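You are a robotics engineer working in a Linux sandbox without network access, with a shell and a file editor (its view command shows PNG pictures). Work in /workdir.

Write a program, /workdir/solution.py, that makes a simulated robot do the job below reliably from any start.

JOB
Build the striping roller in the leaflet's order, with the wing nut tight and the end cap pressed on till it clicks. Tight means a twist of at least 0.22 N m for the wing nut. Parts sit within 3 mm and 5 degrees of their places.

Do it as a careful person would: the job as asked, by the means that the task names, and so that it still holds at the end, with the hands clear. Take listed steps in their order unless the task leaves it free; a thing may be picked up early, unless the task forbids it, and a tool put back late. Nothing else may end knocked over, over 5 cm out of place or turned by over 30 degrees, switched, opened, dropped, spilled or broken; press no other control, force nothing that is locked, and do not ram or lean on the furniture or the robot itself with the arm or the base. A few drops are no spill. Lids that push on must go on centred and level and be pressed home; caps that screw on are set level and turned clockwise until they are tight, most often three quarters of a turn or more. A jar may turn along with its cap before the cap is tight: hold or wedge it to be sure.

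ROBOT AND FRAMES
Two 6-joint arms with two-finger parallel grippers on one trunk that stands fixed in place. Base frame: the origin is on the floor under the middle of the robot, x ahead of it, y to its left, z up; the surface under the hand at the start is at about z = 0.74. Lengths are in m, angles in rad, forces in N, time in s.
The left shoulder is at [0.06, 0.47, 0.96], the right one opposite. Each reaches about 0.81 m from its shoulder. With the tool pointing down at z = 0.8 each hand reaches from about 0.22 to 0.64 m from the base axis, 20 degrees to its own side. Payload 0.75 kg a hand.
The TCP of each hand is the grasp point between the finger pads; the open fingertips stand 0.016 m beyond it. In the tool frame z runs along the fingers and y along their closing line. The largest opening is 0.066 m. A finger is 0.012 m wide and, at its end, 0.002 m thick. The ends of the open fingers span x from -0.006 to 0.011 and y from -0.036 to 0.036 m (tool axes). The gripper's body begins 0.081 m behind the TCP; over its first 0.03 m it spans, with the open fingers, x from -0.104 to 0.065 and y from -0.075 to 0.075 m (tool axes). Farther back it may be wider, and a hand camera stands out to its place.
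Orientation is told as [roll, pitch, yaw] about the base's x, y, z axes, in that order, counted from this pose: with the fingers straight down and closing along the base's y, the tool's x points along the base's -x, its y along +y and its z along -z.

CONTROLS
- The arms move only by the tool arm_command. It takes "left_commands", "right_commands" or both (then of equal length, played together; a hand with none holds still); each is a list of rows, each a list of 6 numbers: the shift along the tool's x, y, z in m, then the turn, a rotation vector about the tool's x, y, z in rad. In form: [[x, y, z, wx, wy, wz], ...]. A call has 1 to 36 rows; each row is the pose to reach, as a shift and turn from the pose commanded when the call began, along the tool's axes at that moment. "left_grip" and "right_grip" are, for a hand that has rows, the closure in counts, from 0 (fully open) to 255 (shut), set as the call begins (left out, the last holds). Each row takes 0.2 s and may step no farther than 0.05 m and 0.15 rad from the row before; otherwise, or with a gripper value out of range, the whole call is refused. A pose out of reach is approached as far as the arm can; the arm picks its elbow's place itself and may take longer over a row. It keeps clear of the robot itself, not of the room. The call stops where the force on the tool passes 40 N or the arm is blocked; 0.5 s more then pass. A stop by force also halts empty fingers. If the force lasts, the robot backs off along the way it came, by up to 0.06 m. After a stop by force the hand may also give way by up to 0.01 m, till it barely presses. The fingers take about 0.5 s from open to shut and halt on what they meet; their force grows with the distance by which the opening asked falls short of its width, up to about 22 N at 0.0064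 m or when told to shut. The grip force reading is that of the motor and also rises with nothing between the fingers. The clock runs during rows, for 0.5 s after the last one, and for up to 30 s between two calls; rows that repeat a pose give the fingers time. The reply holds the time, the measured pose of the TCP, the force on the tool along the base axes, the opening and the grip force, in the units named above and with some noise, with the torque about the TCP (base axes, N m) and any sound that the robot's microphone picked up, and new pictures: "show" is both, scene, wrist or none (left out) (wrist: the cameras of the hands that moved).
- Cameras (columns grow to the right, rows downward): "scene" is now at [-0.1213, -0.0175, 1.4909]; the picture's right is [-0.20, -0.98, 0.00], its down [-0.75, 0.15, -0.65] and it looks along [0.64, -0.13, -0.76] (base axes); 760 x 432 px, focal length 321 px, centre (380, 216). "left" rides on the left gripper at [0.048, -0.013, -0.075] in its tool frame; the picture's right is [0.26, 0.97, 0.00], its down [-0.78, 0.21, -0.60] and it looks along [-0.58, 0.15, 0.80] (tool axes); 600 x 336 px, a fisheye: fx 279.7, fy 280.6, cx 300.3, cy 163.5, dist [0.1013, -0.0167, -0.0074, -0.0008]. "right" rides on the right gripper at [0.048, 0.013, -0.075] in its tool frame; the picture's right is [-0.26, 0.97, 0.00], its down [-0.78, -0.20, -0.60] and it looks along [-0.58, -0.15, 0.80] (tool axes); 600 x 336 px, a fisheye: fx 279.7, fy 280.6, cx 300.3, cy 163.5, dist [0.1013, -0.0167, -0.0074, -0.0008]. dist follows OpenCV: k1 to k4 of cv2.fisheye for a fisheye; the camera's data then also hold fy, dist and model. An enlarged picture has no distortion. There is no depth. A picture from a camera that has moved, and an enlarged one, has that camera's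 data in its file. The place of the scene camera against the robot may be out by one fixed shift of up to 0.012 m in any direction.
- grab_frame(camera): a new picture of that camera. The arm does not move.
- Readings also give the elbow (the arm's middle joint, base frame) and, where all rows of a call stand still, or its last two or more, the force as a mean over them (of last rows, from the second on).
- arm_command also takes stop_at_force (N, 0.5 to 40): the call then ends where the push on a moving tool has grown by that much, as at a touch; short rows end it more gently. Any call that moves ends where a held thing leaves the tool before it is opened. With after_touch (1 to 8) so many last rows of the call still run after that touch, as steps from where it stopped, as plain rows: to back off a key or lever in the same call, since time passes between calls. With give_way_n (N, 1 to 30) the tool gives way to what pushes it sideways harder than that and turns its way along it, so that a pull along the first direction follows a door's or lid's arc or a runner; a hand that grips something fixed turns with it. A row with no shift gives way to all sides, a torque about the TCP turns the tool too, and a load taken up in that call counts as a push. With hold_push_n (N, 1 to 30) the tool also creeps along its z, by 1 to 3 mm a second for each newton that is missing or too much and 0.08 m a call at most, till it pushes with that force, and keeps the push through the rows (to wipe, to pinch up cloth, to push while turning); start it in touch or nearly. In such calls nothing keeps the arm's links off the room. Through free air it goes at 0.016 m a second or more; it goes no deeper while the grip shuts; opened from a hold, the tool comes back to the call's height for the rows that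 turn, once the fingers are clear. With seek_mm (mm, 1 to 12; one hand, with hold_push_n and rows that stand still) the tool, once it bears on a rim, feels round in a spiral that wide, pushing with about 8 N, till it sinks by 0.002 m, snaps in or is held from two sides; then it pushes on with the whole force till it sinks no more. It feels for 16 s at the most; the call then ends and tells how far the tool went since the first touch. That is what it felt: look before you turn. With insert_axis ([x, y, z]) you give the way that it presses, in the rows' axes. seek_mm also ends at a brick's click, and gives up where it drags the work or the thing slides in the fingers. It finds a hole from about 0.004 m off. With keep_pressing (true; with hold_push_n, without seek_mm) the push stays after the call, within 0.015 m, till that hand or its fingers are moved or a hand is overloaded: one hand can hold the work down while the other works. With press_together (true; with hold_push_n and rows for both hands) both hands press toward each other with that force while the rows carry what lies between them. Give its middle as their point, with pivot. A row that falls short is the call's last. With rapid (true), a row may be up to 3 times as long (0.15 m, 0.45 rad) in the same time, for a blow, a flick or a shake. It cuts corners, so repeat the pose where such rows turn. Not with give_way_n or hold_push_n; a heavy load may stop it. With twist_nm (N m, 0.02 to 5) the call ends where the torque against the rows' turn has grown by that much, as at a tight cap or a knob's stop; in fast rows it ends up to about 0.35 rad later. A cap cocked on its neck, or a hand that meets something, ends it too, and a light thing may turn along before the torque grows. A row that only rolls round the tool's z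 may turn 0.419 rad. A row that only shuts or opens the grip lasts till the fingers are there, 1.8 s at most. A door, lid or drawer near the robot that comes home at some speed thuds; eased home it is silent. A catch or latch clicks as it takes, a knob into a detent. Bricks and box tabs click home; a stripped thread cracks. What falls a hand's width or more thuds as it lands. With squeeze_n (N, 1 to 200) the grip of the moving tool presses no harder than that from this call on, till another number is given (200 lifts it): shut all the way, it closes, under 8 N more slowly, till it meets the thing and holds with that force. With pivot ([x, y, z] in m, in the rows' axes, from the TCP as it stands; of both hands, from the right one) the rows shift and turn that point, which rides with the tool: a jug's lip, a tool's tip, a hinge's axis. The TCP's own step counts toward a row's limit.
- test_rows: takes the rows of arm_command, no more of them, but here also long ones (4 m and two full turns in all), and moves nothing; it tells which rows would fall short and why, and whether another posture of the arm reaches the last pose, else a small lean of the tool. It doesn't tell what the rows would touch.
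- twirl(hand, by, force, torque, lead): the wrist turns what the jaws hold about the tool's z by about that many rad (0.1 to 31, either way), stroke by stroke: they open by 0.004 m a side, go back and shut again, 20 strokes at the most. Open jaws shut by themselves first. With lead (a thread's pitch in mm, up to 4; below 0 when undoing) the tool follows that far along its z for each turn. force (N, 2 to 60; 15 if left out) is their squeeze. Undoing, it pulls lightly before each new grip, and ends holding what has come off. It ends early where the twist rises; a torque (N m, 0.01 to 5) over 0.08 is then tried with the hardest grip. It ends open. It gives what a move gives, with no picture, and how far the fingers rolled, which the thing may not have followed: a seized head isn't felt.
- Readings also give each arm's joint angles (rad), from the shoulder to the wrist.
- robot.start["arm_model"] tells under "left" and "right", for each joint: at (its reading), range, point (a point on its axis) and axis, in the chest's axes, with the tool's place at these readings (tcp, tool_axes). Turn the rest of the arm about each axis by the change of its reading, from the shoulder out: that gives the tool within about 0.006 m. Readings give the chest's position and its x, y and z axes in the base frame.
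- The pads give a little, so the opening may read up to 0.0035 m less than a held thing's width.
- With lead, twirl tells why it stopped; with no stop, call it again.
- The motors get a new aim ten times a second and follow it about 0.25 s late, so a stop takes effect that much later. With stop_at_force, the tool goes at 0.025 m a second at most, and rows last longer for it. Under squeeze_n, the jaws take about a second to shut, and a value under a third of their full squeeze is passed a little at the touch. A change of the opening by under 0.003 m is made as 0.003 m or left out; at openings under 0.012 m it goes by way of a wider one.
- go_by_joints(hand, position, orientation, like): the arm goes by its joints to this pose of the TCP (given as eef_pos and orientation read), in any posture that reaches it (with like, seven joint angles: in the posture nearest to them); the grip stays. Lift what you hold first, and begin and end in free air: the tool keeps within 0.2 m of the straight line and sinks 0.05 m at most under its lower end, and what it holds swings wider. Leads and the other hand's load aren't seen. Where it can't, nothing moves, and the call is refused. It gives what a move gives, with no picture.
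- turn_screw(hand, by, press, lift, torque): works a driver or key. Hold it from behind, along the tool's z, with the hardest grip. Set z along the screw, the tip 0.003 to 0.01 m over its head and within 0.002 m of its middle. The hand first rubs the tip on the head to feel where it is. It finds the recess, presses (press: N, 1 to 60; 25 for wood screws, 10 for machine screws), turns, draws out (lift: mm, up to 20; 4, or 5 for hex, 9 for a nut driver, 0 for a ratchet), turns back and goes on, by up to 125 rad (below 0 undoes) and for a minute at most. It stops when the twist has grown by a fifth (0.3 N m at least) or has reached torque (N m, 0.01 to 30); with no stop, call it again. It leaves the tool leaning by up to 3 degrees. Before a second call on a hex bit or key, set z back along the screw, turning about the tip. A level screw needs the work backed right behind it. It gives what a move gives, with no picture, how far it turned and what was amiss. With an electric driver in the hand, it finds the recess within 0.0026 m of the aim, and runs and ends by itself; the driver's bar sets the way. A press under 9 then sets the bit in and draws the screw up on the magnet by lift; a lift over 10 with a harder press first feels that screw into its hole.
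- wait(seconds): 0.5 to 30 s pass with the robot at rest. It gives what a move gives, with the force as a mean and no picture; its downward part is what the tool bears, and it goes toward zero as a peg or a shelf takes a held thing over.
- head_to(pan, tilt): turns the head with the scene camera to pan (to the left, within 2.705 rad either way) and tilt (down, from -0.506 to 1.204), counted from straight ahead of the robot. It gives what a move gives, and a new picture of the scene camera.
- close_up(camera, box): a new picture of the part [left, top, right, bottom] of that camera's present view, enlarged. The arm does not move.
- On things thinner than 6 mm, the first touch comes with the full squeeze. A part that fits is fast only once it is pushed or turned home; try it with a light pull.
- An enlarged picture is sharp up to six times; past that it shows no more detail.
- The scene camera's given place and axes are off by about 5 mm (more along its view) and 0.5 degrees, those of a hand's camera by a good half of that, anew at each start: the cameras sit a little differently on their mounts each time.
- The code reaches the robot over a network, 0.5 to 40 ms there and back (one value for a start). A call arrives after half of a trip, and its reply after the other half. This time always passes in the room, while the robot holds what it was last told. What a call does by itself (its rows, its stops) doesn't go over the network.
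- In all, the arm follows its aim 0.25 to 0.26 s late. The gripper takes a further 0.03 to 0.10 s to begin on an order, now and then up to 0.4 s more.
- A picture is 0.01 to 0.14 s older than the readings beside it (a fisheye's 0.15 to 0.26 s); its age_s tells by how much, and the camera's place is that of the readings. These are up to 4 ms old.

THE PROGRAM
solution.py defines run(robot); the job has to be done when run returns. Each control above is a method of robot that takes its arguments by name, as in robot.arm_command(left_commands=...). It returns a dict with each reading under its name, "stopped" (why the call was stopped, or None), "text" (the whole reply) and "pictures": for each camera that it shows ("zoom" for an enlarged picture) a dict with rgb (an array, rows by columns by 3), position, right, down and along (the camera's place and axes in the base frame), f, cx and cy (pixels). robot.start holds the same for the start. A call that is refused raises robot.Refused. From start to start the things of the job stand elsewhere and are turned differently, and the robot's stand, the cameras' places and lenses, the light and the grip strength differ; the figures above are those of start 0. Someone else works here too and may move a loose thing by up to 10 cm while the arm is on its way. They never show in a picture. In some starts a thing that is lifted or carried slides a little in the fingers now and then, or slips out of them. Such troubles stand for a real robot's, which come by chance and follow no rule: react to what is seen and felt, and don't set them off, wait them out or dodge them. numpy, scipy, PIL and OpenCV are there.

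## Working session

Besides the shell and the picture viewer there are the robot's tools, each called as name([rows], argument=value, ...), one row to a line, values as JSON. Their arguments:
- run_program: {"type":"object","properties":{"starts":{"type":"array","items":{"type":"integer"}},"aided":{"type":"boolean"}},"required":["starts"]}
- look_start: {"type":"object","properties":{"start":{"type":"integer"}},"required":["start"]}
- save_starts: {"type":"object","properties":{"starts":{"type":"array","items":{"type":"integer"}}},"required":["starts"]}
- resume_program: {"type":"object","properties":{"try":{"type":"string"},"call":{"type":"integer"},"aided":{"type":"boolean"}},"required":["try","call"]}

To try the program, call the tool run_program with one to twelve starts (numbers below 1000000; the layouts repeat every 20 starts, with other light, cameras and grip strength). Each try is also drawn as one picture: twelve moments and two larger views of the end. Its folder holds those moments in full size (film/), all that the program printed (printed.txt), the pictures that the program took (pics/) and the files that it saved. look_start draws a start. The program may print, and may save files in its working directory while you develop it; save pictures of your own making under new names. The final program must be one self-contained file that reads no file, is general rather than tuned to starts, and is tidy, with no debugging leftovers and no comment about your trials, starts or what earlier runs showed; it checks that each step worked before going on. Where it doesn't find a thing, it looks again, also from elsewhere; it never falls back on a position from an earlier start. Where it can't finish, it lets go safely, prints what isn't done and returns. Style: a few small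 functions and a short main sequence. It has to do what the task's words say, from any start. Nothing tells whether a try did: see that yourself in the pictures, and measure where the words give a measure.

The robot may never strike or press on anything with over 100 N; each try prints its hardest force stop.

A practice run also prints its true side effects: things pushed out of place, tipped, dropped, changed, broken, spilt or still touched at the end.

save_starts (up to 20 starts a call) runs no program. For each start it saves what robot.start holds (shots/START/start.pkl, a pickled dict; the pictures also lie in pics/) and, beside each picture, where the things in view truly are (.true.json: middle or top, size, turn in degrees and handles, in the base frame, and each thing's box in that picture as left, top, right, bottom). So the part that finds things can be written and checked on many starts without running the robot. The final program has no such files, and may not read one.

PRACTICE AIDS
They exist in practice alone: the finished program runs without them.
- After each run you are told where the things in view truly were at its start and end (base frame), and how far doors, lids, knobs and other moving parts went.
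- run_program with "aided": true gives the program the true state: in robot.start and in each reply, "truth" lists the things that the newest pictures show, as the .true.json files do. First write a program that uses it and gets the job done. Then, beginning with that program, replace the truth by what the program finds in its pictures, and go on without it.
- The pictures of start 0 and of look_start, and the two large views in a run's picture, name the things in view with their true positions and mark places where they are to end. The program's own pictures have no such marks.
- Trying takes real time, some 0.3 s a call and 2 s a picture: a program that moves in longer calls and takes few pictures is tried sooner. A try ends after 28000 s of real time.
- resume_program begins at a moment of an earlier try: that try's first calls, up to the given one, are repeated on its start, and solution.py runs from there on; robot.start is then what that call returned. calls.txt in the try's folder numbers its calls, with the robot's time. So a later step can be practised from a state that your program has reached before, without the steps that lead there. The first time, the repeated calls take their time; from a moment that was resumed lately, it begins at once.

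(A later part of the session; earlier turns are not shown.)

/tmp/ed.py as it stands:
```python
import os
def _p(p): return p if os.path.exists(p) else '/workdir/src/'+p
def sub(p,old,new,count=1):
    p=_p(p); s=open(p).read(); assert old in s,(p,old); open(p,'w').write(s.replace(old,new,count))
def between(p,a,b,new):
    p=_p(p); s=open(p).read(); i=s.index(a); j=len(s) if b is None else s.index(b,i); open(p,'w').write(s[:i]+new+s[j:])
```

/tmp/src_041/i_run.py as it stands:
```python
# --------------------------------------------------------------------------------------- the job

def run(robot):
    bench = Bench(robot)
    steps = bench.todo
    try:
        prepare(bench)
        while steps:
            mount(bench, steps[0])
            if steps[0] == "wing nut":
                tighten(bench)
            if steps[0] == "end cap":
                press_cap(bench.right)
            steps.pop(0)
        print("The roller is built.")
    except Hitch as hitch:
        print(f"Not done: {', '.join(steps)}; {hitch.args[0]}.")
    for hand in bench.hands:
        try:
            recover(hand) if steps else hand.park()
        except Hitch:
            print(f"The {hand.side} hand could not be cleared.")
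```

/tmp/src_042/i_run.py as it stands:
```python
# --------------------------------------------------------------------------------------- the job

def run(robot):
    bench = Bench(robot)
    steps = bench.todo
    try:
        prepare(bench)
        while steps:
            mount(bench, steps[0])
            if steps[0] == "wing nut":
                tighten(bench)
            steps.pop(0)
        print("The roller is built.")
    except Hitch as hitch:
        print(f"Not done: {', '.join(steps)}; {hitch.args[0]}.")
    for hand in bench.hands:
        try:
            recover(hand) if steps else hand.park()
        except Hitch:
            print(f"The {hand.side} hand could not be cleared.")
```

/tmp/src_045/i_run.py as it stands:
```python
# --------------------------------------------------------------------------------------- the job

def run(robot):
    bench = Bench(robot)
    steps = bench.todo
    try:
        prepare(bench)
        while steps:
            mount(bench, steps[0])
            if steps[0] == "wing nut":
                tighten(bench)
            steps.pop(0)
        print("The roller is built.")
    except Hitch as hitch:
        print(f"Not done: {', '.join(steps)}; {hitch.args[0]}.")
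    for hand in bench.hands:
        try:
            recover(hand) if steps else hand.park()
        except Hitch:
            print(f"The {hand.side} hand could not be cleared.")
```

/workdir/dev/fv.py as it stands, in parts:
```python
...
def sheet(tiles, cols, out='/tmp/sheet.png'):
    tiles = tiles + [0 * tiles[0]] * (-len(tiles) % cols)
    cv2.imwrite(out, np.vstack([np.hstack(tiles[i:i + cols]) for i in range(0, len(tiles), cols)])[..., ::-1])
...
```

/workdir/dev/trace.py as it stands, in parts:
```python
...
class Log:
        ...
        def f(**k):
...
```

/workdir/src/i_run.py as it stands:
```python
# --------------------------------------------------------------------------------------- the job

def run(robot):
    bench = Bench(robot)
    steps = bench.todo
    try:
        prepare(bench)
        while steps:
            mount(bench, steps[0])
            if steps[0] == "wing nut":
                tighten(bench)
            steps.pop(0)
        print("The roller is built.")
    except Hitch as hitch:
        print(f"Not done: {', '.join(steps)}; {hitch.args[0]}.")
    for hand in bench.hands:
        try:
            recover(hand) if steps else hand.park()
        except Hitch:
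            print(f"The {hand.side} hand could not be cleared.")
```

run_program(starts=[75,76,77,78,79,80,81,82], aided=true)

```text
start 75: the program ran to its end; ended at 254 s after 181 calls; force stops 0; side effects: none; picture: runs/046_start75/film.png
truly, at the start (base frame, m): end disc middle [0.541, 0.181, 0.756], turned -135.0 degrees; narrow foam ring middle [0.658, 0.191, 0.757], turned -135.0 degrees; short spacer middle [0.59, 0.23, 0.756], turned -135.0 degrees; narrow foam ring middle [0.714, 0.248, 0.757], turned -135.0 degrees; long spacer middle [0.336, -0.025, 0.76], turned -135.0 degrees; wide foam ring middle [0.318, -0.148, 0.765], turned -135.0 degrees; long spacer middle [0.29, -0.071, 0.76], turned -135.0 degrees; narrow foam ring middle [0.375, -0.092, 0.757], turned -135.0 degrees; short spacer middle [0.636, 0.276, 0.756], turned -135.0 degrees; narrow foam ring middle [0.689, 0.329, 0.757], turned -135.0 degrees; end disc middle [0.385, 0.025, 0.756], turned -135.0 degrees; wing nut middle [0.488, 0.127, 0.76], turned -135.0 degrees; end cap middle [0.431, 0.071, 0.76], turned -135.0 degrees; roller frame middle [0.541, -0.102, 0.84], turned -135.0 degrees; roller parts board middle [0.544, 0.021, 0.789], turned -135.0 degrees
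truly, at the end (base frame, m): end disc middle [0.541, 0.181, 0.756], turned -135.0 degrees; narrow foam ring middle [0.658, 0.191, 0.757], turned -135.0 degrees; short spacer middle [0.59, 0.23, 0.756], turned -135.0 degrees; narrow foam ring middle [0.714, 0.248, 0.757], turned -135.0 degrees; long spacer middle [0.336, -0.025, 0.76], turned -135.0 degrees; wide foam ring middle [0.318, -0.148, 0.765], turned -135.0 degrees; long spacer middle [0.29, -0.071, 0.76], turned -135.0 degrees; narrow foam ring middle [0.375, -0.092, 0.757], turned -135.0 degrees; short spacer middle [0.636, 0.276, 0.756], turned -135.0 degrees; narrow foam ring middle [0.689, 0.329, 0.757], turned -135.0 degrees; end disc middle [0.385, 0.025, 0.756], turned -135.0 degrees; wing nut middle [0.604, -0.039, 0.916], turned 68.0 degrees; end cap middle [0.436, 0.077, 0.76], turned -135.0 degrees; striped cloth middle [0.644, -0.595, 0.766], its own corners [[0.602, -0.541, 0.741], [0.556, -0.676, 0.741], [0.563, -0.645, 0.797], [0.777, -0.5, 0.741]], 18% lying open; roller frame middle [0.541, -0.102, 0.84], turned -135.0 degrees

start 76: the program ran to its end; ended at 247 s after 169 calls; force stops 0; side effects: none; picture: runs/046_start76/film.png
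truly, at the start (base frame, m): end disc middle [0.541, 0.181, 0.756], turned -135.0 degrees; narrow foam ring middle [0.658, 0.191, 0.757], turned -135.0 degrees; short spacer middle [0.59, 0.23, 0.756], turned -135.0 degrees; narrow foam ring middle [0.714, 0.248, 0.757], turned -135.0 degrees; long spacer middle [0.336, -0.025, 0.76], turned -135.0 degrees; wide foam ring middle [0.318, -0.148, 0.765], turned -135.0 degrees; long spacer middle [0.29, -0.071, 0.76], turned -135.0 degrees; narrow foam ring middle [0.375, -0.092, 0.757], turned -135.0 degrees; short spacer middle [0.636, 0.276, 0.756], turned -135.0 degrees; narrow foam ring middle [0.689, 0.329, 0.757], turned -135.0 degrees; end disc middle [0.385, 0.025, 0.756], turned -135.0 degrees; wing nut middle [0.488, 0.127, 0.76], turned -135.0 degrees; end cap middle [0.431, 0.071, 0.76], turned -135.0 degrees; roller frame middle [0.541, -0.102, 0.84], turned -135.0 degrees; roller parts board middle [0.544, 0.021, 0.789], turned -135.0 degrees
truly, at the end (base frame, m): end disc middle [0.541, 0.181, 0.756], turned -135.0 degrees; narrow foam ring middle [0.658, 0.191, 0.757], turned -135.0 degrees; short spacer middle [0.59, 0.23, 0.756], turned -135.0 degrees; narrow foam ring middle [0.714, 0.248, 0.757], turned -135.0 degrees; long spacer middle [0.336, -0.025, 0.76], turned -135.0 degrees; wide foam ring middle [0.318, -0.148, 0.765], turned -135.0 degrees; long spacer middle [0.29, -0.071, 0.76], turned -135.0 degrees; narrow foam ring middle [0.375, -0.092, 0.757], turned -135.0 degrees; short spacer middle [0.636, 0.276, 0.756], turned -135.0 degrees; narrow foam ring middle [0.689, 0.329, 0.757], turned -135.0 degrees; end disc middle [0.385, 0.025, 0.756], turned -135.0 degrees; wing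 nut middle [0.604, -0.039, 0.916], turned 69.0 degrees; end cap middle [0.435, 0.074, 0.76], turned -135.0 degrees; striped cloth middle [0.644, -0.595, 0.766], its own corners [[0.602, -0.541, 0.741], [0.556, -0.676, 0.741], [0.563, -0.645, 0.797], [0.777, -0.5, 0.741]], 18% lying open; roller frame middle [0.541, -0.103, 0.84], turned -135.0 degrees

start 77: the program ran to its end; ended at 329 s after 203 calls; force stops 0; side effects: none; picture: runs/046_start77/film.png
truly, at the start (base frame, m): end disc middle [0.541, 0.181, 0.756], turned -135.0 degrees; narrow foam ring middle [0.658, 0.191, 0.757], turned -135.0 degrees; short spacer middle [0.59, 0.23, 0.756], turned -135.0 degrees; narrow foam ring middle [0.714, 0.248, 0.757], turned -135.0 degrees; long spacer middle [0.336, -0.025, 0.76], turned -135.0 degrees; wide foam ring middle [0.318, -0.148, 0.765], turned -135.0 degrees; long spacer middle [0.29, -0.071, 0.76], turned -135.0 degrees; narrow foam ring middle [0.375, -0.092, 0.757], turned -135.0 degrees; short spacer middle [0.636, 0.276, 0.756], turned -135.0 degrees; narrow foam ring middle [0.689, 0.329, 0.757], turned -135.0 degrees; end disc middle [0.385, 0.025, 0.756], turned -135.0 degrees; wing nut middle [0.488, 0.127, 0.76], turned -135.0 degrees; end cap middle [0.431, 0.071, 0.76], turned -135.0 degrees; roller frame middle [0.541, -0.102, 0.84], turned -135.0 degrees; roller parts board middle [0.544, 0.021, 0.789], turned -135.0 degrees
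truly, at the end (base frame, m): end disc middle [0.541, 0.181, 0.756], turned -135.0 degrees; narrow foam ring middle [0.658, 0.191, 0.757], turned -135.0 degrees; short spacer middle [0.59, 0.23, 0.756], turned -135.0 degrees; narrow foam ring middle [0.714, 0.248, 0.757], turned -135.0 degrees; long spacer middle [0.336, -0.025, 0.76], turned -135.0 degrees; wide foam ring middle [0.318, -0.148, 0.765], turned -135.0 degrees; long spacer middle [0.29, -0.071, 0.76], turned -135.0 degrees; narrow foam ring middle [0.375, -0.092, 0.757], turned -135.0 degrees; short spacer middle [0.636, 0.276, 0.756], turned -135.0 degrees; narrow foam ring middle [0.689, 0.329, 0.757], turned -135.0 degrees; end disc middle [0.385, 0.025, 0.756], turned -135.0 degrees; wing nut middle [0.424, 0.052, 0.764], turned 58.0 degrees; end cap middle [0.433, 0.072, 0.76], turned -135.0 degrees; striped cloth middle [0.644, -0.595, 0.766], its own corners [[0.602, -0.541, 0.741], [0.556, -0.676, 0.741], [0.563, -0.645, 0.797], [0.777, -0.5, 0.741]], 18% lying open; roller frame middle [0.541, -0.102, 0.84], turned -135.0 degrees
(most recent call last):
  File "solution.py", line 1461, in run
    try: globals().get('main', _run)(rb)
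         ~~~~~~~~~~~~~~~~~~~~~~~~~~~^^^^
  File "solution.py", line 1477, in main
    b = Bench(rb); prepare(b); b.bare = 0.027; mount(b, 'wing nut')
                                               ~~~~~^^^^^^^^^^^^^^^
  File "solution.py", line 1456, in mount
    def mount(b, name): checkpoint(name, b); _mount(b, name)
                                             ~~~~~~^^^^^^^^^
  File "solution.py", line 1226, in mount
    raise Hitch(trouble)
<run_path>.Hitch: the wing nut was not found

start 78: the program ran to its end; ended at 251 s after 174 calls; force stops 0; side effects: none; picture: runs/046_start78/film.png
truly, at the start (base frame, m): end disc middle [0.541, 0.181, 0.756], turned -135.0 degrees; narrow foam ring middle [0.658, 0.191, 0.757], turned -135.0 degrees; short spacer middle [0.59, 0.23, 0.756], turned -135.0 degrees; narrow foam ring middle [0.714, 0.248, 0.757], turned -135.0 degrees; long spacer middle [0.336, -0.025, 0.76], turned -135.0 degrees; wide foam ring middle [0.318, -0.148, 0.765], turned -135.0 degrees; long spacer middle [0.29, -0.071, 0.76], turned -135.0 degrees; narrow foam ring middle [0.375, -0.092, 0.757], turned -135.0 degrees; short spacer middle [0.636, 0.276, 0.756], turned -135.0 degrees; narrow foam ring middle [0.689, 0.329, 0.757], turned -135.0 degrees; end disc middle [0.385, 0.025, 0.756], turned -135.0 degrees; wing nut middle [0.488, 0.127, 0.76], turned -135.0 degrees; end cap middle [0.431, 0.071, 0.76], turned -135.0 degrees; roller frame middle [0.541, -0.102, 0.84], turned -135.0 degrees; roller parts board middle [0.544, 0.021, 0.789], turned -135.0 degrees
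truly, at the end (base frame, m): end disc middle [0.541, 0.181, 0.756], turned -135.0 degrees; narrow foam ring middle [0.658, 0.191, 0.757], turned -135.0 degrees; short spacer middle [0.59, 0.23, 0.756], turned -135.0 degrees; narrow foam ring middle [0.714, 0.248, 0.757], turned -135.0 degrees; long spacer middle [0.336, -0.025, 0.76], turned -135.0 degrees; wide foam ring middle [0.318, -0.148, 0.765], turned -135.0 degrees; long spacer middle [0.29, -0.071, 0.76], turned -135.0 degrees; narrow foam ring middle [0.375, -0.092, 0.757], turned -135.0 degrees; short spacer middle [0.636, 0.276, 0.756], turned -135.0 degrees; narrow foam ring middle [0.689, 0.329, 0.757], turned -135.0 degrees; end disc middle [0.385, 0.025, 0.756], turned -135.0 degrees; wing nut middle [0.604, -0.039, 0.916], turned 67.0 degrees; end cap middle [0.435, 0.077, 0.76], turned -135.0 degrees; striped cloth middle [0.644, -0.595, 0.766], its own corners [[0.602, -0.541, 0.741], [0.556, -0.676, 0.741], [0.563, -0.645, 0.797], [0.777, -0.5, 0.741]], 18% lying open; roller frame middle [0.541, -0.103, 0.84], turned -135.0 degrees

start 79: the program ran to its end; ended at 261 s after 185 calls; force stops 0; side effects: none; picture: runs/046_start79/film.png
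truly, at the start (base frame, m): end disc middle [0.541, 0.181, 0.756], turned -135.0 degrees; narrow foam ring middle [0.658, 0.191, 0.757], turned -135.0 degrees; short spacer middle [0.59, 0.23, 0.756], turned -135.0 degrees; narrow foam ring middle [0.714, 0.248, 0.757], turned -135.0 degrees; long spacer middle [0.336, -0.025, 0.76], turned -135.0 degrees; wide foam ring middle [0.318, -0.148, 0.765], turned -135.0 degrees; long spacer middle [0.29, -0.071, 0.76], turned -135.0 degrees; narrow foam ring middle [0.375, -0.092, 0.757], turned -135.0 degrees; short spacer middle [0.636, 0.276, 0.756], turned -135.0 degrees; narrow foam ring middle [0.689, 0.329, 0.757], turned -135.0 degrees; end disc middle [0.385, 0.025, 0.756], turned -135.0 degrees; wing nut middle [0.488, 0.127, 0.76], turned -135.0 degrees; end cap middle [0.431, 0.071, 0.76], turned -135.0 degrees; roller frame middle [0.541, -0.102, 0.84], turned -135.0 degrees; roller parts board middle [0.544, 0.021, 0.789], turned -135.0 degrees
truly, at the end (base frame, m): end disc middle [0.541, 0.181, 0.756], turned -135.0 degrees; narrow foam ring middle [0.658, 0.191, 0.757], turned -135.0 degrees; short spacer middle [0.59, 0.23, 0.756], turned -135.0 degrees; narrow foam ring middle [0.714, 0.248, 0.757], turned -135.0 degrees; long spacer middle [0.336, -0.025, 0.76], turned -135.0 degrees; wide foam ring middle [0.318, -0.148, 0.765], turned -135.0 degrees; long spacer middle [0.29, -0.071, 0.76], turned -135.0 degrees; narrow foam ring middle [0.375, -0.092, 0.757], turned -135.0 degrees; short spacer middle [0.636, 0.276, 0.756], turned -135.0 degrees; narrow foam ring middle [0.689, 0.329, 0.757], turned -135.0 degrees; end disc middle [0.385, 0.025, 0.756], turned -135.0 degrees; wing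 nut middle [0.605, -0.039, 0.916], turned 67.0 degrees; end cap middle [0.436, 0.079, 0.76], turned -135.0 degrees; striped cloth middle [0.644, -0.595, 0.766], its own corners [[0.602, -0.541, 0.741], [0.556, -0.676, 0.741], [0.563, -0.645, 0.797], [0.777, -0.5, 0.741]], 18% lying open; roller frame middle [0.541, -0.102, 0.84], turned -135.0 degrees

start 80: the program ran to its end; ended at 265 s after 186 calls; force stops 0; side effects: none; picture: runs/046_start80/film.png
truly, at the start (base frame, m): end disc middle [0.541, 0.181, 0.756], turned -135.0 degrees; narrow foam ring middle [0.658, 0.191, 0.757], turned -135.0 degrees; short spacer middle [0.59, 0.23, 0.756], turned -135.0 degrees; narrow foam ring middle [0.714, 0.248, 0.757], turned -135.0 degrees; long spacer middle [0.336, -0.025, 0.76], turned -135.0 degrees; wide foam ring middle [0.318, -0.148, 0.765], turned -135.0 degrees; long spacer middle [0.29, -0.071, 0.76], turned -135.0 degrees; narrow foam ring middle [0.375, -0.092, 0.757], turned -135.0 degrees; short spacer middle [0.636, 0.276, 0.756], turned -135.0 degrees; narrow foam ring middle [0.689, 0.329, 0.757], turned -135.0 degrees; end disc middle [0.385, 0.025, 0.756], turned -135.0 degrees; wing nut middle [0.488, 0.127, 0.76], turned -135.0 degrees; end cap middle [0.431, 0.071, 0.76], turned -135.0 degrees; roller frame middle [0.541, -0.102, 0.84], turned -135.0 degrees; roller parts board middle [0.544, 0.021, 0.789], turned -135.0 degrees
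truly, at the end (base frame, m): end disc middle [0.541, 0.181, 0.756], turned -135.0 degrees; narrow foam ring middle [0.658, 0.191, 0.757], turned -135.0 degrees; short spacer middle [0.59, 0.23, 0.756], turned -135.0 degrees; narrow foam ring middle [0.714, 0.248, 0.757], turned -135.0 degrees; long spacer middle [0.336, -0.025, 0.76], turned -135.0 degrees; wide foam ring middle [0.318, -0.148, 0.765], turned -135.0 degrees; long spacer middle [0.29, -0.071, 0.76], turned -135.0 degrees; narrow foam ring middle [0.375, -0.092, 0.757], turned -135.0 degrees; short spacer middle [0.636, 0.276, 0.756], turned -135.0 degrees; narrow foam ring middle [0.689, 0.329, 0.757], turned -135.0 degrees; end disc middle [0.385, 0.025, 0.756], turned -135.0 degrees; wing nut middle [0.604, -0.039, 0.916], turned 71.0 degrees; end cap middle [0.434, 0.073, 0.76], turned -138.0 degrees; striped cloth middle [0.644, -0.595, 0.766], its own corners [[0.602, -0.541, 0.741], [0.556, -0.676, 0.741], [0.563, -0.645, 0.797], [0.777, -0.5, 0.741]], 18% lying open; roller frame middle [0.541, -0.103, 0.84], turned -135.0 degrees

start 81: the program ran to its end; ended at 295 s after 222 calls; force stops 0; side effects: none; picture: runs/046_start81/film.png
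truly, at the start (base frame, m): end disc middle [0.541, 0.18, 0.756], turned -135.0 degrees; narrow foam ring middle [0.658, 0.191, 0.757], turned -135.0 degrees; short spacer middle [0.59, 0.23, 0.756], turned -135.0 degrees; narrow foam ring middle [0.714, 0.247, 0.757], turned -135.0 degrees; long spacer middle [0.336, -0.025, 0.76], turned -135.0 degrees; wide foam ring middle [0.318, -0.148, 0.765], turned -135.0 degrees; long spacer middle [0.29, -0.071, 0.76], turned -135.0 degrees; narrow foam ring middle [0.375, -0.092, 0.757], turned -135.0 degrees; short spacer middle [0.636, 0.276, 0.756], turned -135.0 degrees; narrow foam ring middle [0.689, 0.329, 0.757], turned -135.0 degrees; end disc middle [0.385, 0.025, 0.756], turned -135.0 degrees; wing nut middle [0.488, 0.127, 0.76], turned -135.0 degrees; end cap middle [0.431, 0.071, 0.76], turned -135.0 degrees; roller frame middle [0.541, -0.103, 0.84], turned -135.0 degrees; roller parts board middle [0.544, 0.021, 0.789], turned -135.0 degrees
truly, at the end (base frame, m): end disc middle [0.541, 0.18, 0.756], turned -135.0 degrees; narrow foam ring middle [0.658, 0.191, 0.757], turned -135.0 degrees; short spacer middle [0.59, 0.23, 0.756], turned -135.0 degrees; narrow foam ring middle [0.714, 0.248, 0.757], turned -135.0 degrees; long spacer middle [0.336, -0.025, 0.76], turned -135.0 degrees; wide foam ring middle [0.318, -0.148, 0.765], turned -135.0 degrees; long spacer middle [0.29, -0.071, 0.76], turned -135.0 degrees; narrow foam ring middle [0.375, -0.092, 0.757], turned -135.0 degrees; short spacer middle [0.636, 0.276, 0.756], turned -135.0 degrees; narrow foam ring middle [0.689, 0.329, 0.757], turned -135.0 degrees; end disc middle [0.375, 0.024, 0.756], turned -131.0 degrees; wing nut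 middle [0.605, -0.039, 0.916], turned 73.0 degrees; end cap middle [0.437, 0.076, 0.76], turned -135.0 degrees; striped cloth middle [0.644, -0.595, 0.766], its own corners [[0.602, -0.541, 0.741], [0.556, -0.676, 0.741], [0.563, -0.645, 0.797], [0.777, -0.5, 0.741]], 18% lying open; roller frame middle [0.541, -0.102, 0.84], turned -135.0 degrees

start 82: the program ran to its end; ended at 471 s after 330 calls; force stops 0; side effects: none; picture: runs/046_start82/film.png
truly, at the start (base frame, m): end disc middle [0.541, 0.181, 0.756], turned -135.0 degrees; narrow foam ring middle [0.658, 0.191, 0.757], turned -135.0 degrees; short spacer middle [0.59, 0.23, 0.756], turned -135.0 degrees; narrow foam ring middle [0.714, 0.248, 0.757], turned -135.0 degrees; long spacer middle [0.336, -0.025, 0.76], turned -135.0 degrees; wide foam ring middle [0.318, -0.148, 0.765], turned -135.0 degrees; long spacer middle [0.29, -0.071, 0.76], turned -135.0 degrees; narrow foam ring middle [0.375, -0.092, 0.757], turned -135.0 degrees; short spacer middle [0.636, 0.276, 0.756], turned -135.0 degrees; narrow foam ring middle [0.689, 0.329, 0.757], turned -135.0 degrees; end disc middle [0.385, 0.025, 0.756], turned -135.0 degrees; wing nut middle [0.488, 0.127, 0.76], turned -135.0 degrees; end cap middle [0.431, 0.071, 0.76], turned -135.0 degrees; roller frame middle [0.541, -0.102, 0.84], turned -135.0 degrees; roller parts board middle [0.544, 0.021, 0.789], turned -135.0 degrees
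truly, at the end (base frame, m): end disc middle [0.541, 0.181, 0.756], turned -135.0 degrees; narrow foam ring middle [0.658, 0.191, 0.757], turned -135.0 degrees; short spacer middle [0.59, 0.23, 0.756], turned -135.0 degrees; narrow foam ring middle [0.714, 0.248, 0.757], turned -135.0 degrees; long spacer middle [0.336, -0.025, 0.76], turned -135.0 degrees; wide foam ring middle [0.318, -0.148, 0.765], turned -135.0 degrees; long spacer middle [0.29, -0.071, 0.76], turned -135.0 degrees; narrow foam ring middle [0.375, -0.092, 0.757], turned -135.0 degrees; short spacer middle [0.636, 0.276, 0.756], turned -135.0 degrees; narrow foam ring middle [0.689, 0.329, 0.757], turned -135.0 degrees; end disc middle [0.385, 0.025, 0.756], turned -135.0 degrees; wing nut middle [0.604, -0.039, 0.916], turned 66.0 degrees; end cap middle [0.451, 0.08, 0.76], turned -66.0 degrees; striped cloth middle [0.644, -0.595, 0.766], its own corners [[0.602, -0.541, 0.741], [0.556, -0.676, 0.741], [0.563, -0.645, 0.797], [0.777, -0.5, 0.741]], 18% lying open; roller frame middle [0.541, -0.103, 0.84], turned -135.0 degrees
```

```bash
cd /workdir; for r in runs/046_start*; do echo == $r; grep -E "put|check_load|SWUNG|BEFORE|depth_on|HITCH" $r/log.txt | cut -c1-170; done
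```

```text
== runs/046_start75
  #42 t66 check_load f11 [0.4, 0.65] 0.017 [-0.7, -4.9, 0.6] ([0.487, 0.128, 0.811], 10, -135.0)
  #53 t86 put f13 [] [7.6, -1.9, 4.9]
  #75 t116 check_load f17 [0.7] 0.016 [2.2, -0.1, 1.3] ([0.418, 0.056, 0.808], 1, 78.0)
  #78 t121 check_load f18 [0.72] 0.016 [0.9, 0.0, 1.6] ([0.608, -0.033, 0.962], 1, 60.0)
   BEFORE ([0.604, -0.038, 0.926], 0, 61.0) 10.2 wings 23.207578474880336
   SWUNG ([0.604, -0.038, 0.925], 1, 68.0) [ 36.6893  44.9346  55.615   11.1078  34.6296 -18.6211]
  #103 t147 depth_on_axle f29 [] 21.6 27.0 ([0.605, -0.039, 0.916], 0, 68.0)
  #126 t177 check_load f33 [0.83] 0.0145 [0.4, 1.0, 6.0] ([0.433, 0.07, 0.81], 2, -134.0)
  #143 t200 put f34 [] [0.3, 2.0, -2.7]
  #162 t225 check_load f38 [0.83] 0.0146 [-0.0, 0.2, 5.6] ([0.434, 0.073, 0.808], 1, -135.0)
  #179 t248 put f39 [] [-0.8, 3.0, -2.8]
== runs/046_start76
  #43 t68 check_load f11 [0.63] 0.0171 [-1.1, -5.0, 1.8] ([0.489, 0.125, 0.81], 1, -135.0)
  #55 t89 put f12 [] [3.0, -2.5, -1.5]
  #70 t112 check_load f16 [0.64] 0.0157 [0.2, 0.5, 1.2] ([0.445, 0.035, 0.81], 2, 74.0)
  #73 t117 check_load f17 [0.6] 0.0157 [-0.7, 0.1, 1.5] ([0.608, -0.04, 0.967], 1, 59.0)
   BEFORE ([0.605, -0.038, 0.927], 1, 61.0) 8.9 wings 21.06974498646025
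   SWUNG ([0.605, -0.041, 0.923], 1, 69.0) [ 35.1015  45.812   54.9084  13.288   35.9286 -15.699 ]
  #98 t146 depth_on_axle f28 [] 19.6 27.0 ([0.604, -0.039, 0.916], 0, 69.0)
  #115 t171 check_load f32 [0.83] 0.0143 [0.3, 0.5, 6.3] ([0.432, 0.069, 0.81], 0, -135.0)
  #132 t195 put f33 [] [3.5, 1.0, 0.6]
  #151 t219 check_load f37 [0.86] 0.0143 [2.2, 0.5, 6.8] ([0.435, 0.071, 0.809], 1, -135.0)
  #167 t242 put f38 [] [2.5, 1.7, -0.2]
== runs/046_start77
  #39 t64 check_load f11 [0.7] 0.0169 [-0.1, -5.8, 1.9] ([0.488, 0.127, 0.811], 0, -135.0)
  #50 t85 put f12 [] [-1.7, -5.5, 1.4]
  #63 t103 first_look HITCH the wing nut was not found fits 12 [0.38, 0.4]
  #63 t103 pick HITCH the wing nut was not found fits 12 [0.38, 0.4]
  #82 t134 first_look HITCH the wing nut was not found fits 14 [0.31, 0.3]
  #82 t134 pick HITCH the wing nut was not found fits 14 [0.31, 0.3]
  #101 t166 first_look HITCH the wing nut was not found fits 16 [0.31, 0.31]
  #101 t166 pick HITCH the wing nut was not found fits 16 [0.31, 0.31]
  #120 t196 first_look HITCH the wing nut was not found fits 18 [0.38, 0.41]
  #120 t196 pick HITCH the wing nut was not found fits 18 [0.38, 0.41]
  #139 t225 first_look HITCH the wing nut was not found fits 20 [0.38, 0.38]
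  #139 t225 pick HITCH the wing nut was not found fits 20 [0.38, 0.38]
  #158 t254 first_look HITCH the wing nut was not found fits 22 [0.29, 0.4]
  #158 t254 pick HITCH the wing nut was not found fits 22 [0.29, 0.4]
  #177 t284 first_look HITCH the wing nut was not found fits 24 [0.39, 0.4]
  #177 t284 pick HITCH the wing nut was not found fits 24 [0.39, 0.4]
  #196 t312 first_look HITCH the wing nut was not found fits 26 [0.38, 0.38]
  #196 t312 pick HITCH the wing nut was not found fits 26 [0.38, 0.38]
== runs/046_start78
  #43 t67 check_load f11 [0.5, 0.62] 0.0168 [-1.3, -4.0, 0.7] ([0.487, 0.126, 0.812], 7, -136.0)
  #54 t88 put f13 [] [5.0, 0.4, 3.0]
  #69 t112 check_load f17 [0.69] 0.0157 [1.2, -0.4, 1.0] ([0.436, 0.037, 0.809], 0, 75.0)
  #73 t117 check_load f18 [0.63] 0.0157 [-0.6, 0.2, 1.2] ([0.614, -0.037, 0.965], 0, 59.0)
   BEFORE ([0.604, -0.04, 0.926], 1, 59.0) 9.0 wings 20.218856832455643
   SWUNG ([0.604, -0.042, 0.922], 1, 68.0) [ 35.1227  47.1424  51.4147  12.8915  40.6626 -14.725 ]
  #98 t144 depth_on_axle f29 [] 21.0 27.0 ([0.604, -0.039, 0.916], 0, 67.0)
  #119 t173 check_load f33 [0.83] 0.0143 [0.3, 0.5, 5.5] ([0.433, 0.069, 0.81], 1, -135.0)
  #136 t196 put f34 [] [4.0, 3.6, 0.8]
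  #155 t221 check_load f38 [0.83] 0.0143 [0.5, 0.3, 5.4] ([0.433, 0.072, 0.807], 1, -135.0)
  #172 t246 put f39 [] [0.8, 3.8, 0.1]
== runs/046_start79
  #39 t63 check_load f11 [0.61] 0.0168 [-1.0, -4.3, 0.4] ([0.487, 0.128, 0.812], 6, -135.0)
  #50 t83 put f12 [] [8.6, -1.0, 4.0]
  #66 t107 check_load f16 [0.64] 0.0159 [0.6, -0.2, 1.2] ([0.431, 0.039, 0.811], 2, 76.0)
  #69 t112 check_load f17 [0.63] 0.0159 [-1.0, 0.1, 2.0] ([0.61, -0.034, 0.963], 2, 62.0)
   BEFORE ([0.605, -0.04, 0.925], 0, 62.0) 10.3 wings 24.96076651099864
   SWUNG ([0.606, -0.039, 0.925], 1, 67.0) [ 37.684   45.0435  56.3838   8.3049  32.7015 -15.8136]
  #111 t154 depth_on_axle f34 [] 20.6 27.0 ([0.605, -0.039, 0.916], 0, 68.0)
  #133 t187 check_load f38 [0.84] 0.0145 [0.5, 0.8, 5.2] ([0.43, 0.071, 0.81], 0, -135.0)
  #150 t210 put f39 [] [-0.3, 6.0, -0.7]
  #166 t231 check_load f43 [0.83] 0.0145 [-0.6, 0.6, 4.4] ([0.43, 0.077, 0.81], 0, -135.0)
  #183 t255 put f44 [] [0.5, 3.7, -0.7]
== runs/046_start80
  #42 t67 check_load f11 [0.66] 0.0173 [0.3, -5.3, 4.4] ([0.486, 0.127, 0.81], 1, -135.0)
  #54 t88 put f12 [] [1.7, -2.9, -0.9]
  #69 t112 check_load f16 [0.63] 0.016 [1.4, 0.2, -0.7] ([0.436, 0.035, 0.811], 0, 75.0)
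  #72 t116 check_load f17 [0.62] 0.016 [-0.1, 0.7, -0.3] ([0.609, -0.039, 0.967], 1, 58.0)
   BEFORE ([0.604, -0.037, 0.93], 1, 57.0) 6.4 wings 15.258143461633807
   SWUNG ([0.602, -0.038, 0.921], 1, 72.0) [ 33.6184  45.4373  55.9023  22.2954  36.0688 -21.6005]
  #119 t172 depth_on_axle f31 [] 20.3 27.0 ([0.604, -0.039, 0.916], 0, 71.0)
  #136 t195 check_load f35 [0.8] 0.0147 [-0.5, 0.1, 3.5] ([0.434, 0.069, 0.809], 0, -135.0)
  #153 t218 put f36 [] [-0.5, 3.0, -0.5]
  #168 t238 check_load f40 [0.8] 0.0147 [0.6, 0.0, 4.9] ([0.435, 0.07, 0.81], 0, -136.0)
  #184 t260 put f41 [] [0.0, 0.2, -0.8]
== runs/046_start81
  #42 t67 check_load f11 [0.61] 0.0169 [-0.2, -4.2, 1.9] ([0.488, 0.128, 0.815], 7, -135.0)
  #53 t87 put f12 [] [8.7, 0.7, 4.9]
  #70 t113 check_load f16 [0.65] 0.0159 [0.3, 0.3, 1.2] ([0.43, 0.026, 0.809], 1, 77.0)
  #73 t117 check_load f17 [0.68] 0.0159 [-0.9, 0.0, 1.7] ([0.607, -0.037, 0.965], 1, 60.0)
   BEFORE ([0.607, -0.039, 0.931], 0, 58.0) 4.9 wings 16.548611104679125
   SWUNG ([0.607, -0.039, 0.92], 1, 72.0) [ 33.8086  45.5771  54.9772  20.916   36.4863 -18.793 ]
  #140 t186 depth_on_axle f37 [0.73, 0.7] 20.5 27.0 ([0.605, -0.039, 0.916], 0, 73.0)
  #167 t219 check_load f43 [0.83] 0.0146 [0.0, 0.3, 4.4] ([0.433, 0.067, 0.808], 1, -135.0)
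  #184 t242 put f44 [] [0.6, 3.8, -1.4]
  #203 t266 check_load f48 [0.82] 0.0146 [0.1, 0.4, 4.9] ([0.437, 0.07, 0.808], 1, -136.0)
  #220 t289 put f49 [] [0.3, 5.6, 0.3]
== runs/046_start82
  #42 t66 check_load f11 [0.6, 0.62] 0.0169 [-0.3, -3.5, 5.4] ([0.489, 0.127, 0.81], 2, -135.0)
  #53 t88 put f13 [] [5.4, -2.3, 3.4]
  #66 t104 first_look HITCH the wing nut was not found fits 13 [0.35, 0.4]
  #66 t104 pick HITCH the wing nut was not found fits 13 [0.35, 0.4]
  #85 t133 first_look HITCH the wing nut was not found fits 15 [0.35, 0.38]
  #85 t133 pick HITCH the wing nut was not found fits 15 [0.35, 0.38]
  #104 t163 first_look HITCH the wing nut was not found fits 17 [0.31, 0.39]
  #104 t163 pick HITCH the wing nut was not found fits 17 [0.31, 0.39]
  #133 t207 check_load f23 [0.66] 0.0158 [1.6, 0.0, 1.0] ([0.423, 0.044, 0.811], 1, 74.0)
  #144 t222 put f24 [] [2.8, 2.8, 4.5]
  #163 t249 check_load f28 [0.67] 0.0169 [-6.7, -2.2, 2.1] ([0.402, -0.025, 0.812], 3, 72.0)
  #175 t266 put f29 [] [0.8, 1.7, -0.6]
  #191 t288 check_load f33 [0.43, 0.65] 0.016 [-2.4, -0.4, -0.7] ([0.412, -0.025, 0.81], 1, 105.0)
  #200 t303 put f35 [] [1.2, -4.7, 10.3]
  #218 t326 check_load f39 [0.4, 0.7] 0.016 [0.1, 0.4, 0.5] ([0.429, 0.047, 0.811], 3, 75.0)
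  #222 t332 check_load f41 [0.68] 0.016 [-0.8, 0.3, 0.8] ([0.606, -0.038, 0.966], 3, 60.0)
   BEFORE ([0.604, -0.039, 0.927], 1, 59.0) 9.2 wings 22.547815491266647
   SWUNG ([0.604, -0.04, 0.926], 1, 66.0) [ 36.7227  47.8667  49.3873   8.8232  42.294  -15.8136]
  #258 t372 depth_on_axle f55 [] 20.6 27.0 ([0.604, -0.039, 0.916], 0, 66.0)
  #278 t398 check_load f59 [0.83] 0.0144 [0.9, 0.9, 6.0] ([0.447, 0.074, 0.81], 0, -66.0)
  #295 t421 put f60 [] [-0.7, 3.5, -1.4]
  #312 t443 check_load f64 [0.84] 0.0143 [1.9, 0.8, 6.4] ([0.45, 0.078, 0.811], 1, -66.0)
  #328 t465 put f65 [] [-0.2, 3.8, 0.6]
```

```bash
cd /workdir; cat runs/046_start77/log.txt | cut -c1-200 | head -70
```

```text
  #4 t6 free_spot f0 [] [0.47 0.  ] [41.0, 19.8]
  #7 t13 find_fingers f0 [0.85] left [5.6, -2.7, 17.0]
  #13 t24 find_axle f1 [0.77, 0.86] left [3.1, 2.5, 8.6] [-0.0186 -0.0172  0.9997]
  #16 t30 find_fingers f3 [0.63] right [10.3, 0.5, 16.2]
  #25 t44 find_axle f4 [0.69, 0.78, 0.77] right [7.6, 3.9, -6.4] [ 0.027  -0.0214  0.9994]
POINT wing nut #25 t44
  #26 t44 choose f7 [] wing nut left [0.4878 0.1152] 0.77 room 14.9 tilt 5 12
  #29 t50 first_look f7 [0.83] [0.2, 4.0, -1.3] [-0.0122  0.0151  0.9998]
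  #39 t64 check_load f11 [0.7] 0.0169 [-0.1, -5.8, 1.9] ([0.488, 0.127, 0.811], 0, -135.0)
  #39 t64 pick f7  [0.78, 0.77, 0.83, 0.77, 0.71, 0.67, 0.7]
  #39 t64 free_spot f12 [] [0.422 0.048] [-16.0, -1.9]
  #50 t85 put f12 [] [-1.7, -5.5, 1.4]
  #59 t97 choose f12 [] wing nut right [0.4262 0.0376] 0.36 room 5.7 tilt 45 12
  #63 t103 first_look HITCH the wing nut was not found fits 12 [0.38, 0.4]
  #63 t103 pick HITCH the wing nut was not found fits 12 [0.38, 0.4]
  #64 t112 recover f14 [] left
  #70 t121 recover f14 [] right
  #78 t128 choose f14 [] wing nut right [ 0.307  -0.1549] 0.29 room 30.8 tilt 5 12
  #82 t134 first_look HITCH the wing nut was not found fits 14 [0.31, 0.3]
  #82 t134 pick HITCH the wing nut was not found fits 14 [0.31, 0.3]
  #83 t144 recover f16 [] left
  #89 t153 recover f16 [] right
  #97 t160 choose f16 [] wing nut right [ 0.3109 -0.1791] 0.29 room 45.4 tilt 5 12
  #101 t166 first_look HITCH the wing nut was not found fits 16 [0.31, 0.31]
  #101 t166 pick HITCH the wing nut was not found fits 16 [0.31, 0.31]
  #102 t175 recover f18 [] left
  #108 t185 recover f18 [] right
  #116 t191 choose f18 [] wing nut left [0.6347 0.2622] 0.47 room 14.8 tilt 45 12
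  #120 t196 first_look HITCH the wing nut was not found fits 18 [0.38, 0.41]
  #120 t196 pick HITCH the wing nut was not found fits 18 [0.38, 0.41]
  #126 t212 recover f20 [] left
  #127 t213 recover f20 [] right
  #135 t220 choose f20 [] wing nut left [0.585  0.2143] 0.46 room 10.2 tilt 45 12
  #139 t225 first_look HITCH the wing nut was not found fits 20 [0.38, 0.38]
  #139 t225 pick HITCH the wing nut was not found fits 20 [0.38, 0.38]
  #145 t240 recover f22 [] left
  #146 t242 recover f22 [] right
  #154 t248 choose f22 [] wing nut left [ 0.305  -0.1549] 0.29 room 21.6 tilt 45 12
  #158 t254 first_look HITCH the wing nut was not found fits 22 [0.29, 0.4]
  #158 t254 pick HITCH the wing nut was not found fits 22 [0.29, 0.4]
  #164 t272 recover f24 [] left
  #165 t273 recover f24 [] right
  #173 t279 choose f24 [] wing nut left [0.6324 0.2621] 0.46 room 12.1 tilt 45 12
  #177 t284 first_look HITCH the wing nut was not found fits 24 [0.39, 0.4]
  #177 t284 pick HITCH the wing nut was not found fits 24 [0.39, 0.4]
  #183 t300 recover f26 [] left
  #184 t301 recover f26 [] right
  #192 t307 choose f26 [] wing nut left [0.5929 0.2187] 0.46 room 12.2 tilt 45 12
  #196 t312 first_look HITCH the wing nut was not found fits 26 [0.38, 0.38]
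  #196 t312 pick HITCH the wing nut was not found fits 26 [0.38, 0.38]
  #202 t328 recover f28 [] left
  #203 t329 recover f28 [] right
Traceback (most recent call last):
  File "solution.py", line 1461, in run
    try: globals().get('main', _run)(rb)
         ~~~~~~~~~~~~~~~~~~~~~~~~~~~^^^^
  File "solution.py", line 1477, in main
    b = Bench(rb); prepare(b); b.bare = 0.027; mount(b, 'wing nut')
                                               ~~~~~^^^^^^^^^^^^^^^
  File "solution.py", line 1456, in mount
    def mount(b, name): checkpoint(name, b); _mount(b, name)
                                             ~~~~~~^^^^^^^^^
  File "solution.py", line 1226, in mount
    raise Hitch(trouble)
<run_path>.Hitch: the wing nut was not found
```

```bash
cd /workdir; ls runs/046_start77/pics | sed -n 10,22p; python3 - <<'E'
from PIL import Image
import glob
a=sorted(glob.glob('runs/046_start77/pics/*zoom*.png')); b=sorted(glob.glob('runs/046_start82/pics/*zoom*.png'))
def near(L,n): return min(L,key=lambda f:abs(int(f.split('/')[-1].split('_')[0])-n))
ims=[Image.open(near(a,n)).convert('RGB') for n in (53,62)]+[Image.open(near(b,n)).convert('RGB') for n in (56,65)]
W=Image.new('RGB',(1300,860))
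for i,im in enumerate(ims):
    im.thumbnail((760 if i%2==0 else 430,430)); W.paste(im,(0 if i%2==0 else 780,430*(i//2)))
W.save('/tmp/sheet.png')
E
```

```text
004_zoom.png
008_zoom.json
008_zoom.png
012_zoom.json
012_zoom.png
014_zoom.json
014_zoom.png
020_zoom.json
020_zoom.png
024_zoom.json
024_zoom.png
026_zoom.json
026_zoom.png
```

View /tmp/sheet.png

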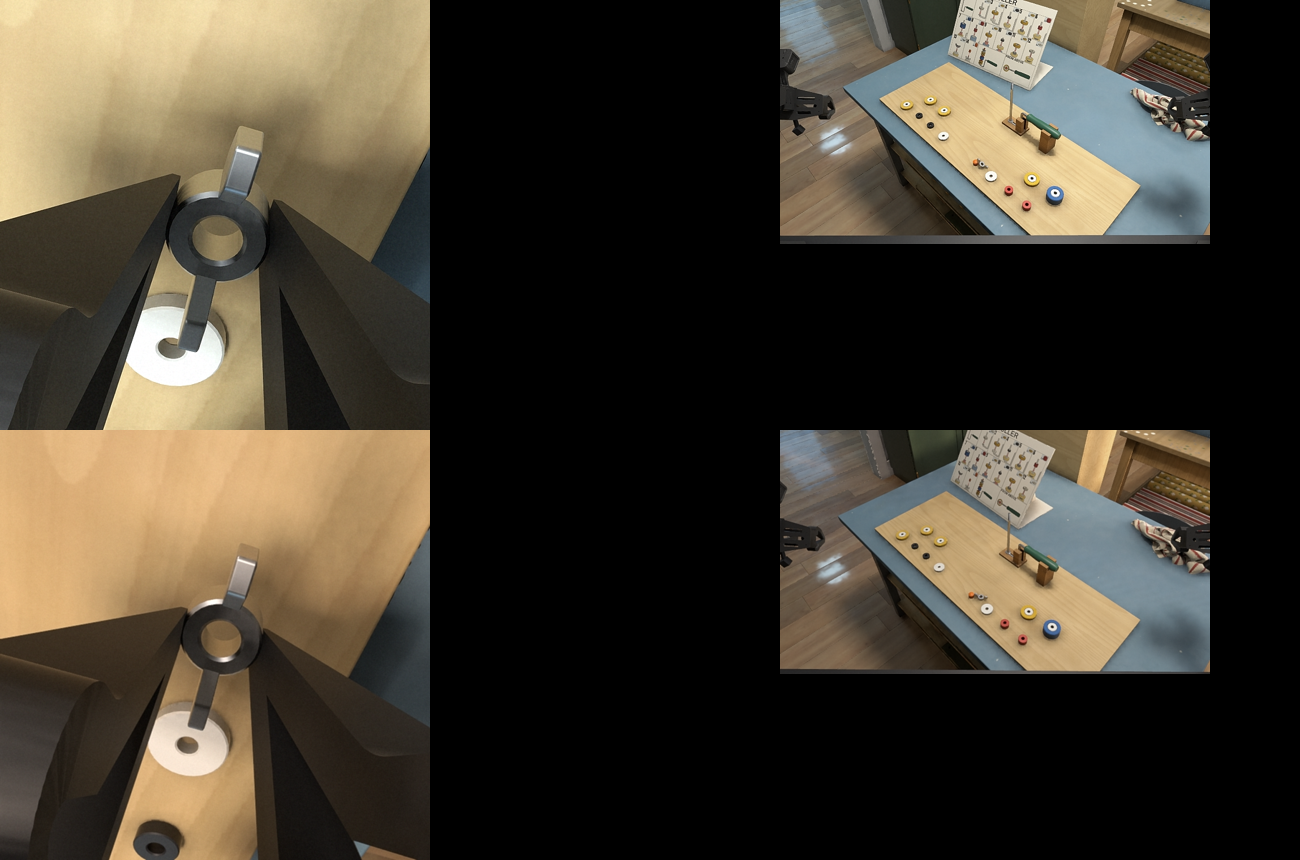

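```bash
cd /workdir; PYTHONPATH=/tmp python3 - <<'E'
from ed import *
sub('i_run.py','''    except Hitch as hitch:
        print(f"Not done: {', '.join(steps)}; {hitch.args[0]}.")''','''    except (Hitch, ValueError, cv2.error) as trouble:
        print(f"Not done: {', '.join(steps)}; {trouble}.")''')
E
sh build.sh; cat src/*.py > /tmp/all.py; python3 /tmp/unused.py /tmp/all.py | grep -v "unused local"; cmp /tmp/all.py solution.py; wc solution.py; awk 'length>120' solution.py | wc -l; grep -nE "open\(|truth|pickle|print\(|start [0-9]|trial" solution.py; grep -n "#" solution.py | grep -v "# ---" | cut -c1-170; rm -rf /tmp/src_047; cp -r src /tmp/src_047; cp solution.py /tmp/solution_047.py; df -h /workdir | tail -1; du -sh runs
```

```text
unused ['run']
long []
 1372  8809 68195 solution.py
0
1335:            print(f"The wing nut bears {twist:.2f} N m.")
1365:        print("The roller is built.")
1367:        print(f"Not done: {', '.join(steps)}; {trouble}.")
1372:            print(f"The {hand.side} hand could not be cleared.")
23:BOARD_Z = 0.752  # top of the parts board
24:AXLE_HEIGHT = 0.175  # the axle's tip over the board
25:AXLE_LENGTH = 0.163  # from its collar to its tip
26:HANDLE_HEIGHT = 0.075  # the handle's middle over the board
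29:CAP_DEPTH = 0.007  # how far the end cap goes over the tip before it is pressed
30:TILT = 45  # the hands lean this far from upright, or they would not reach the axle
31:STEEP = 5  # their lean to turn the wing nut on the board, or to take what lies close to the trunk
32:REACH = {TILT: 0.73, STEEP: 0.575}  # from the shoulder
73:# A shape gives points and tangents of the edges that an eye sees. Shapes are drawn up in mm.
144:# The ends of the open fingers in tool axes, from the middle between their lower corners.
148:# Colours are logarithms of red, green and blue against those of the board.
150:Part = namedtuple("Part", "radius height grip colour shape")  # grip: where the fingertips go, over its foot
170:Fit = namedtuple("Fit", "score at axes")  # score: about the share of the edges that were found
171:FREE, STIFF = 0.002, 0.04  # how firmly a fit keeps to the turn that it began with
354:CELL = 0.002  # size of a pixel in the plan of the table
356:TINT = np.float32([[0.33, 0.33, 0.33], [2.0, -2.0, 0], [0, 1.6, -1.6]]).T  # makes hue count more than shade
357:HEAD_POSES = [(0.0, 0.8), (0.0, 1.05), (0.35, 0.85), (-0.35, 0.85)]  # pan and tilt in rad
467:DOWN = np.diag([-1.0, 1.0, -1.0])  # the tool's axes at zero roll, pitch and yaw
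468:JOINTS = [0, 1, 3, 4, 5, 6]  # the readings that belong to real joints
470:SIDEWAYS = [0, 3, 5]  # the joints that take the tool out of the arm's upright plane
471:SOFTNESS = np.array([2.7, 2.7, 2.7, 8, 8, 8]) / 1000  # rad per N m
685:        self.corner = np.array([0.005, 0, 0.016])  # the middle between the fingers' lower corners, in tool axes
687:        self.axle = None  # the fit of the axle's tip
688:        self.load = None  # the fit of the held part, in tool axes
689:        self.post = None  # from where it watches the axle
690:        self.source = None  # where the held part was taken: place, tilt and roll
813:    if thing.name == "end cap":  # its foot has to show under the fingers
880:        self.frame = []  # its pieces, as the scene camera has them
881:        self.spots = []  # places that surely lie on the board
883:        self.misses = []  # the things, hands and tilts with which taking a part has failed
884:        self.tips = []  # heights of the axle's tip, as the right hand has measured them
885:        self.bare = AXLE_LENGTH  # how much of the axle is still free
1124:    path = [hand.q] + [q for q in path if q[ELBOW] > 0.55]  # a straighter arm strays from its readings
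1230:# The hand cannot stand over the axle, so it turns the nut in strokes, swinging round it while it
1231:# leans. Yaw and wings are angles from the arm's own direction, and a stroke lowers both.
1233:LEAN, SWING = 50, 38  # the hand's tilt, and how far the arm can then yaw either way
1234:WINGS_AT_START = 30  # and again when the nut meets the disc
1235:GRIPS = (0, 15, 40), (90, 5, 12)  # on hub and wing tips: the yaw against the wings, its play ahead and behind
1236:TWIST, TIGHT = 0.38, 0.27  # N m aimed at and accepted: the job's 0.22 and a margin for the reading
/dev/vda        252G   15G   67G  18% /
13G	runs
```

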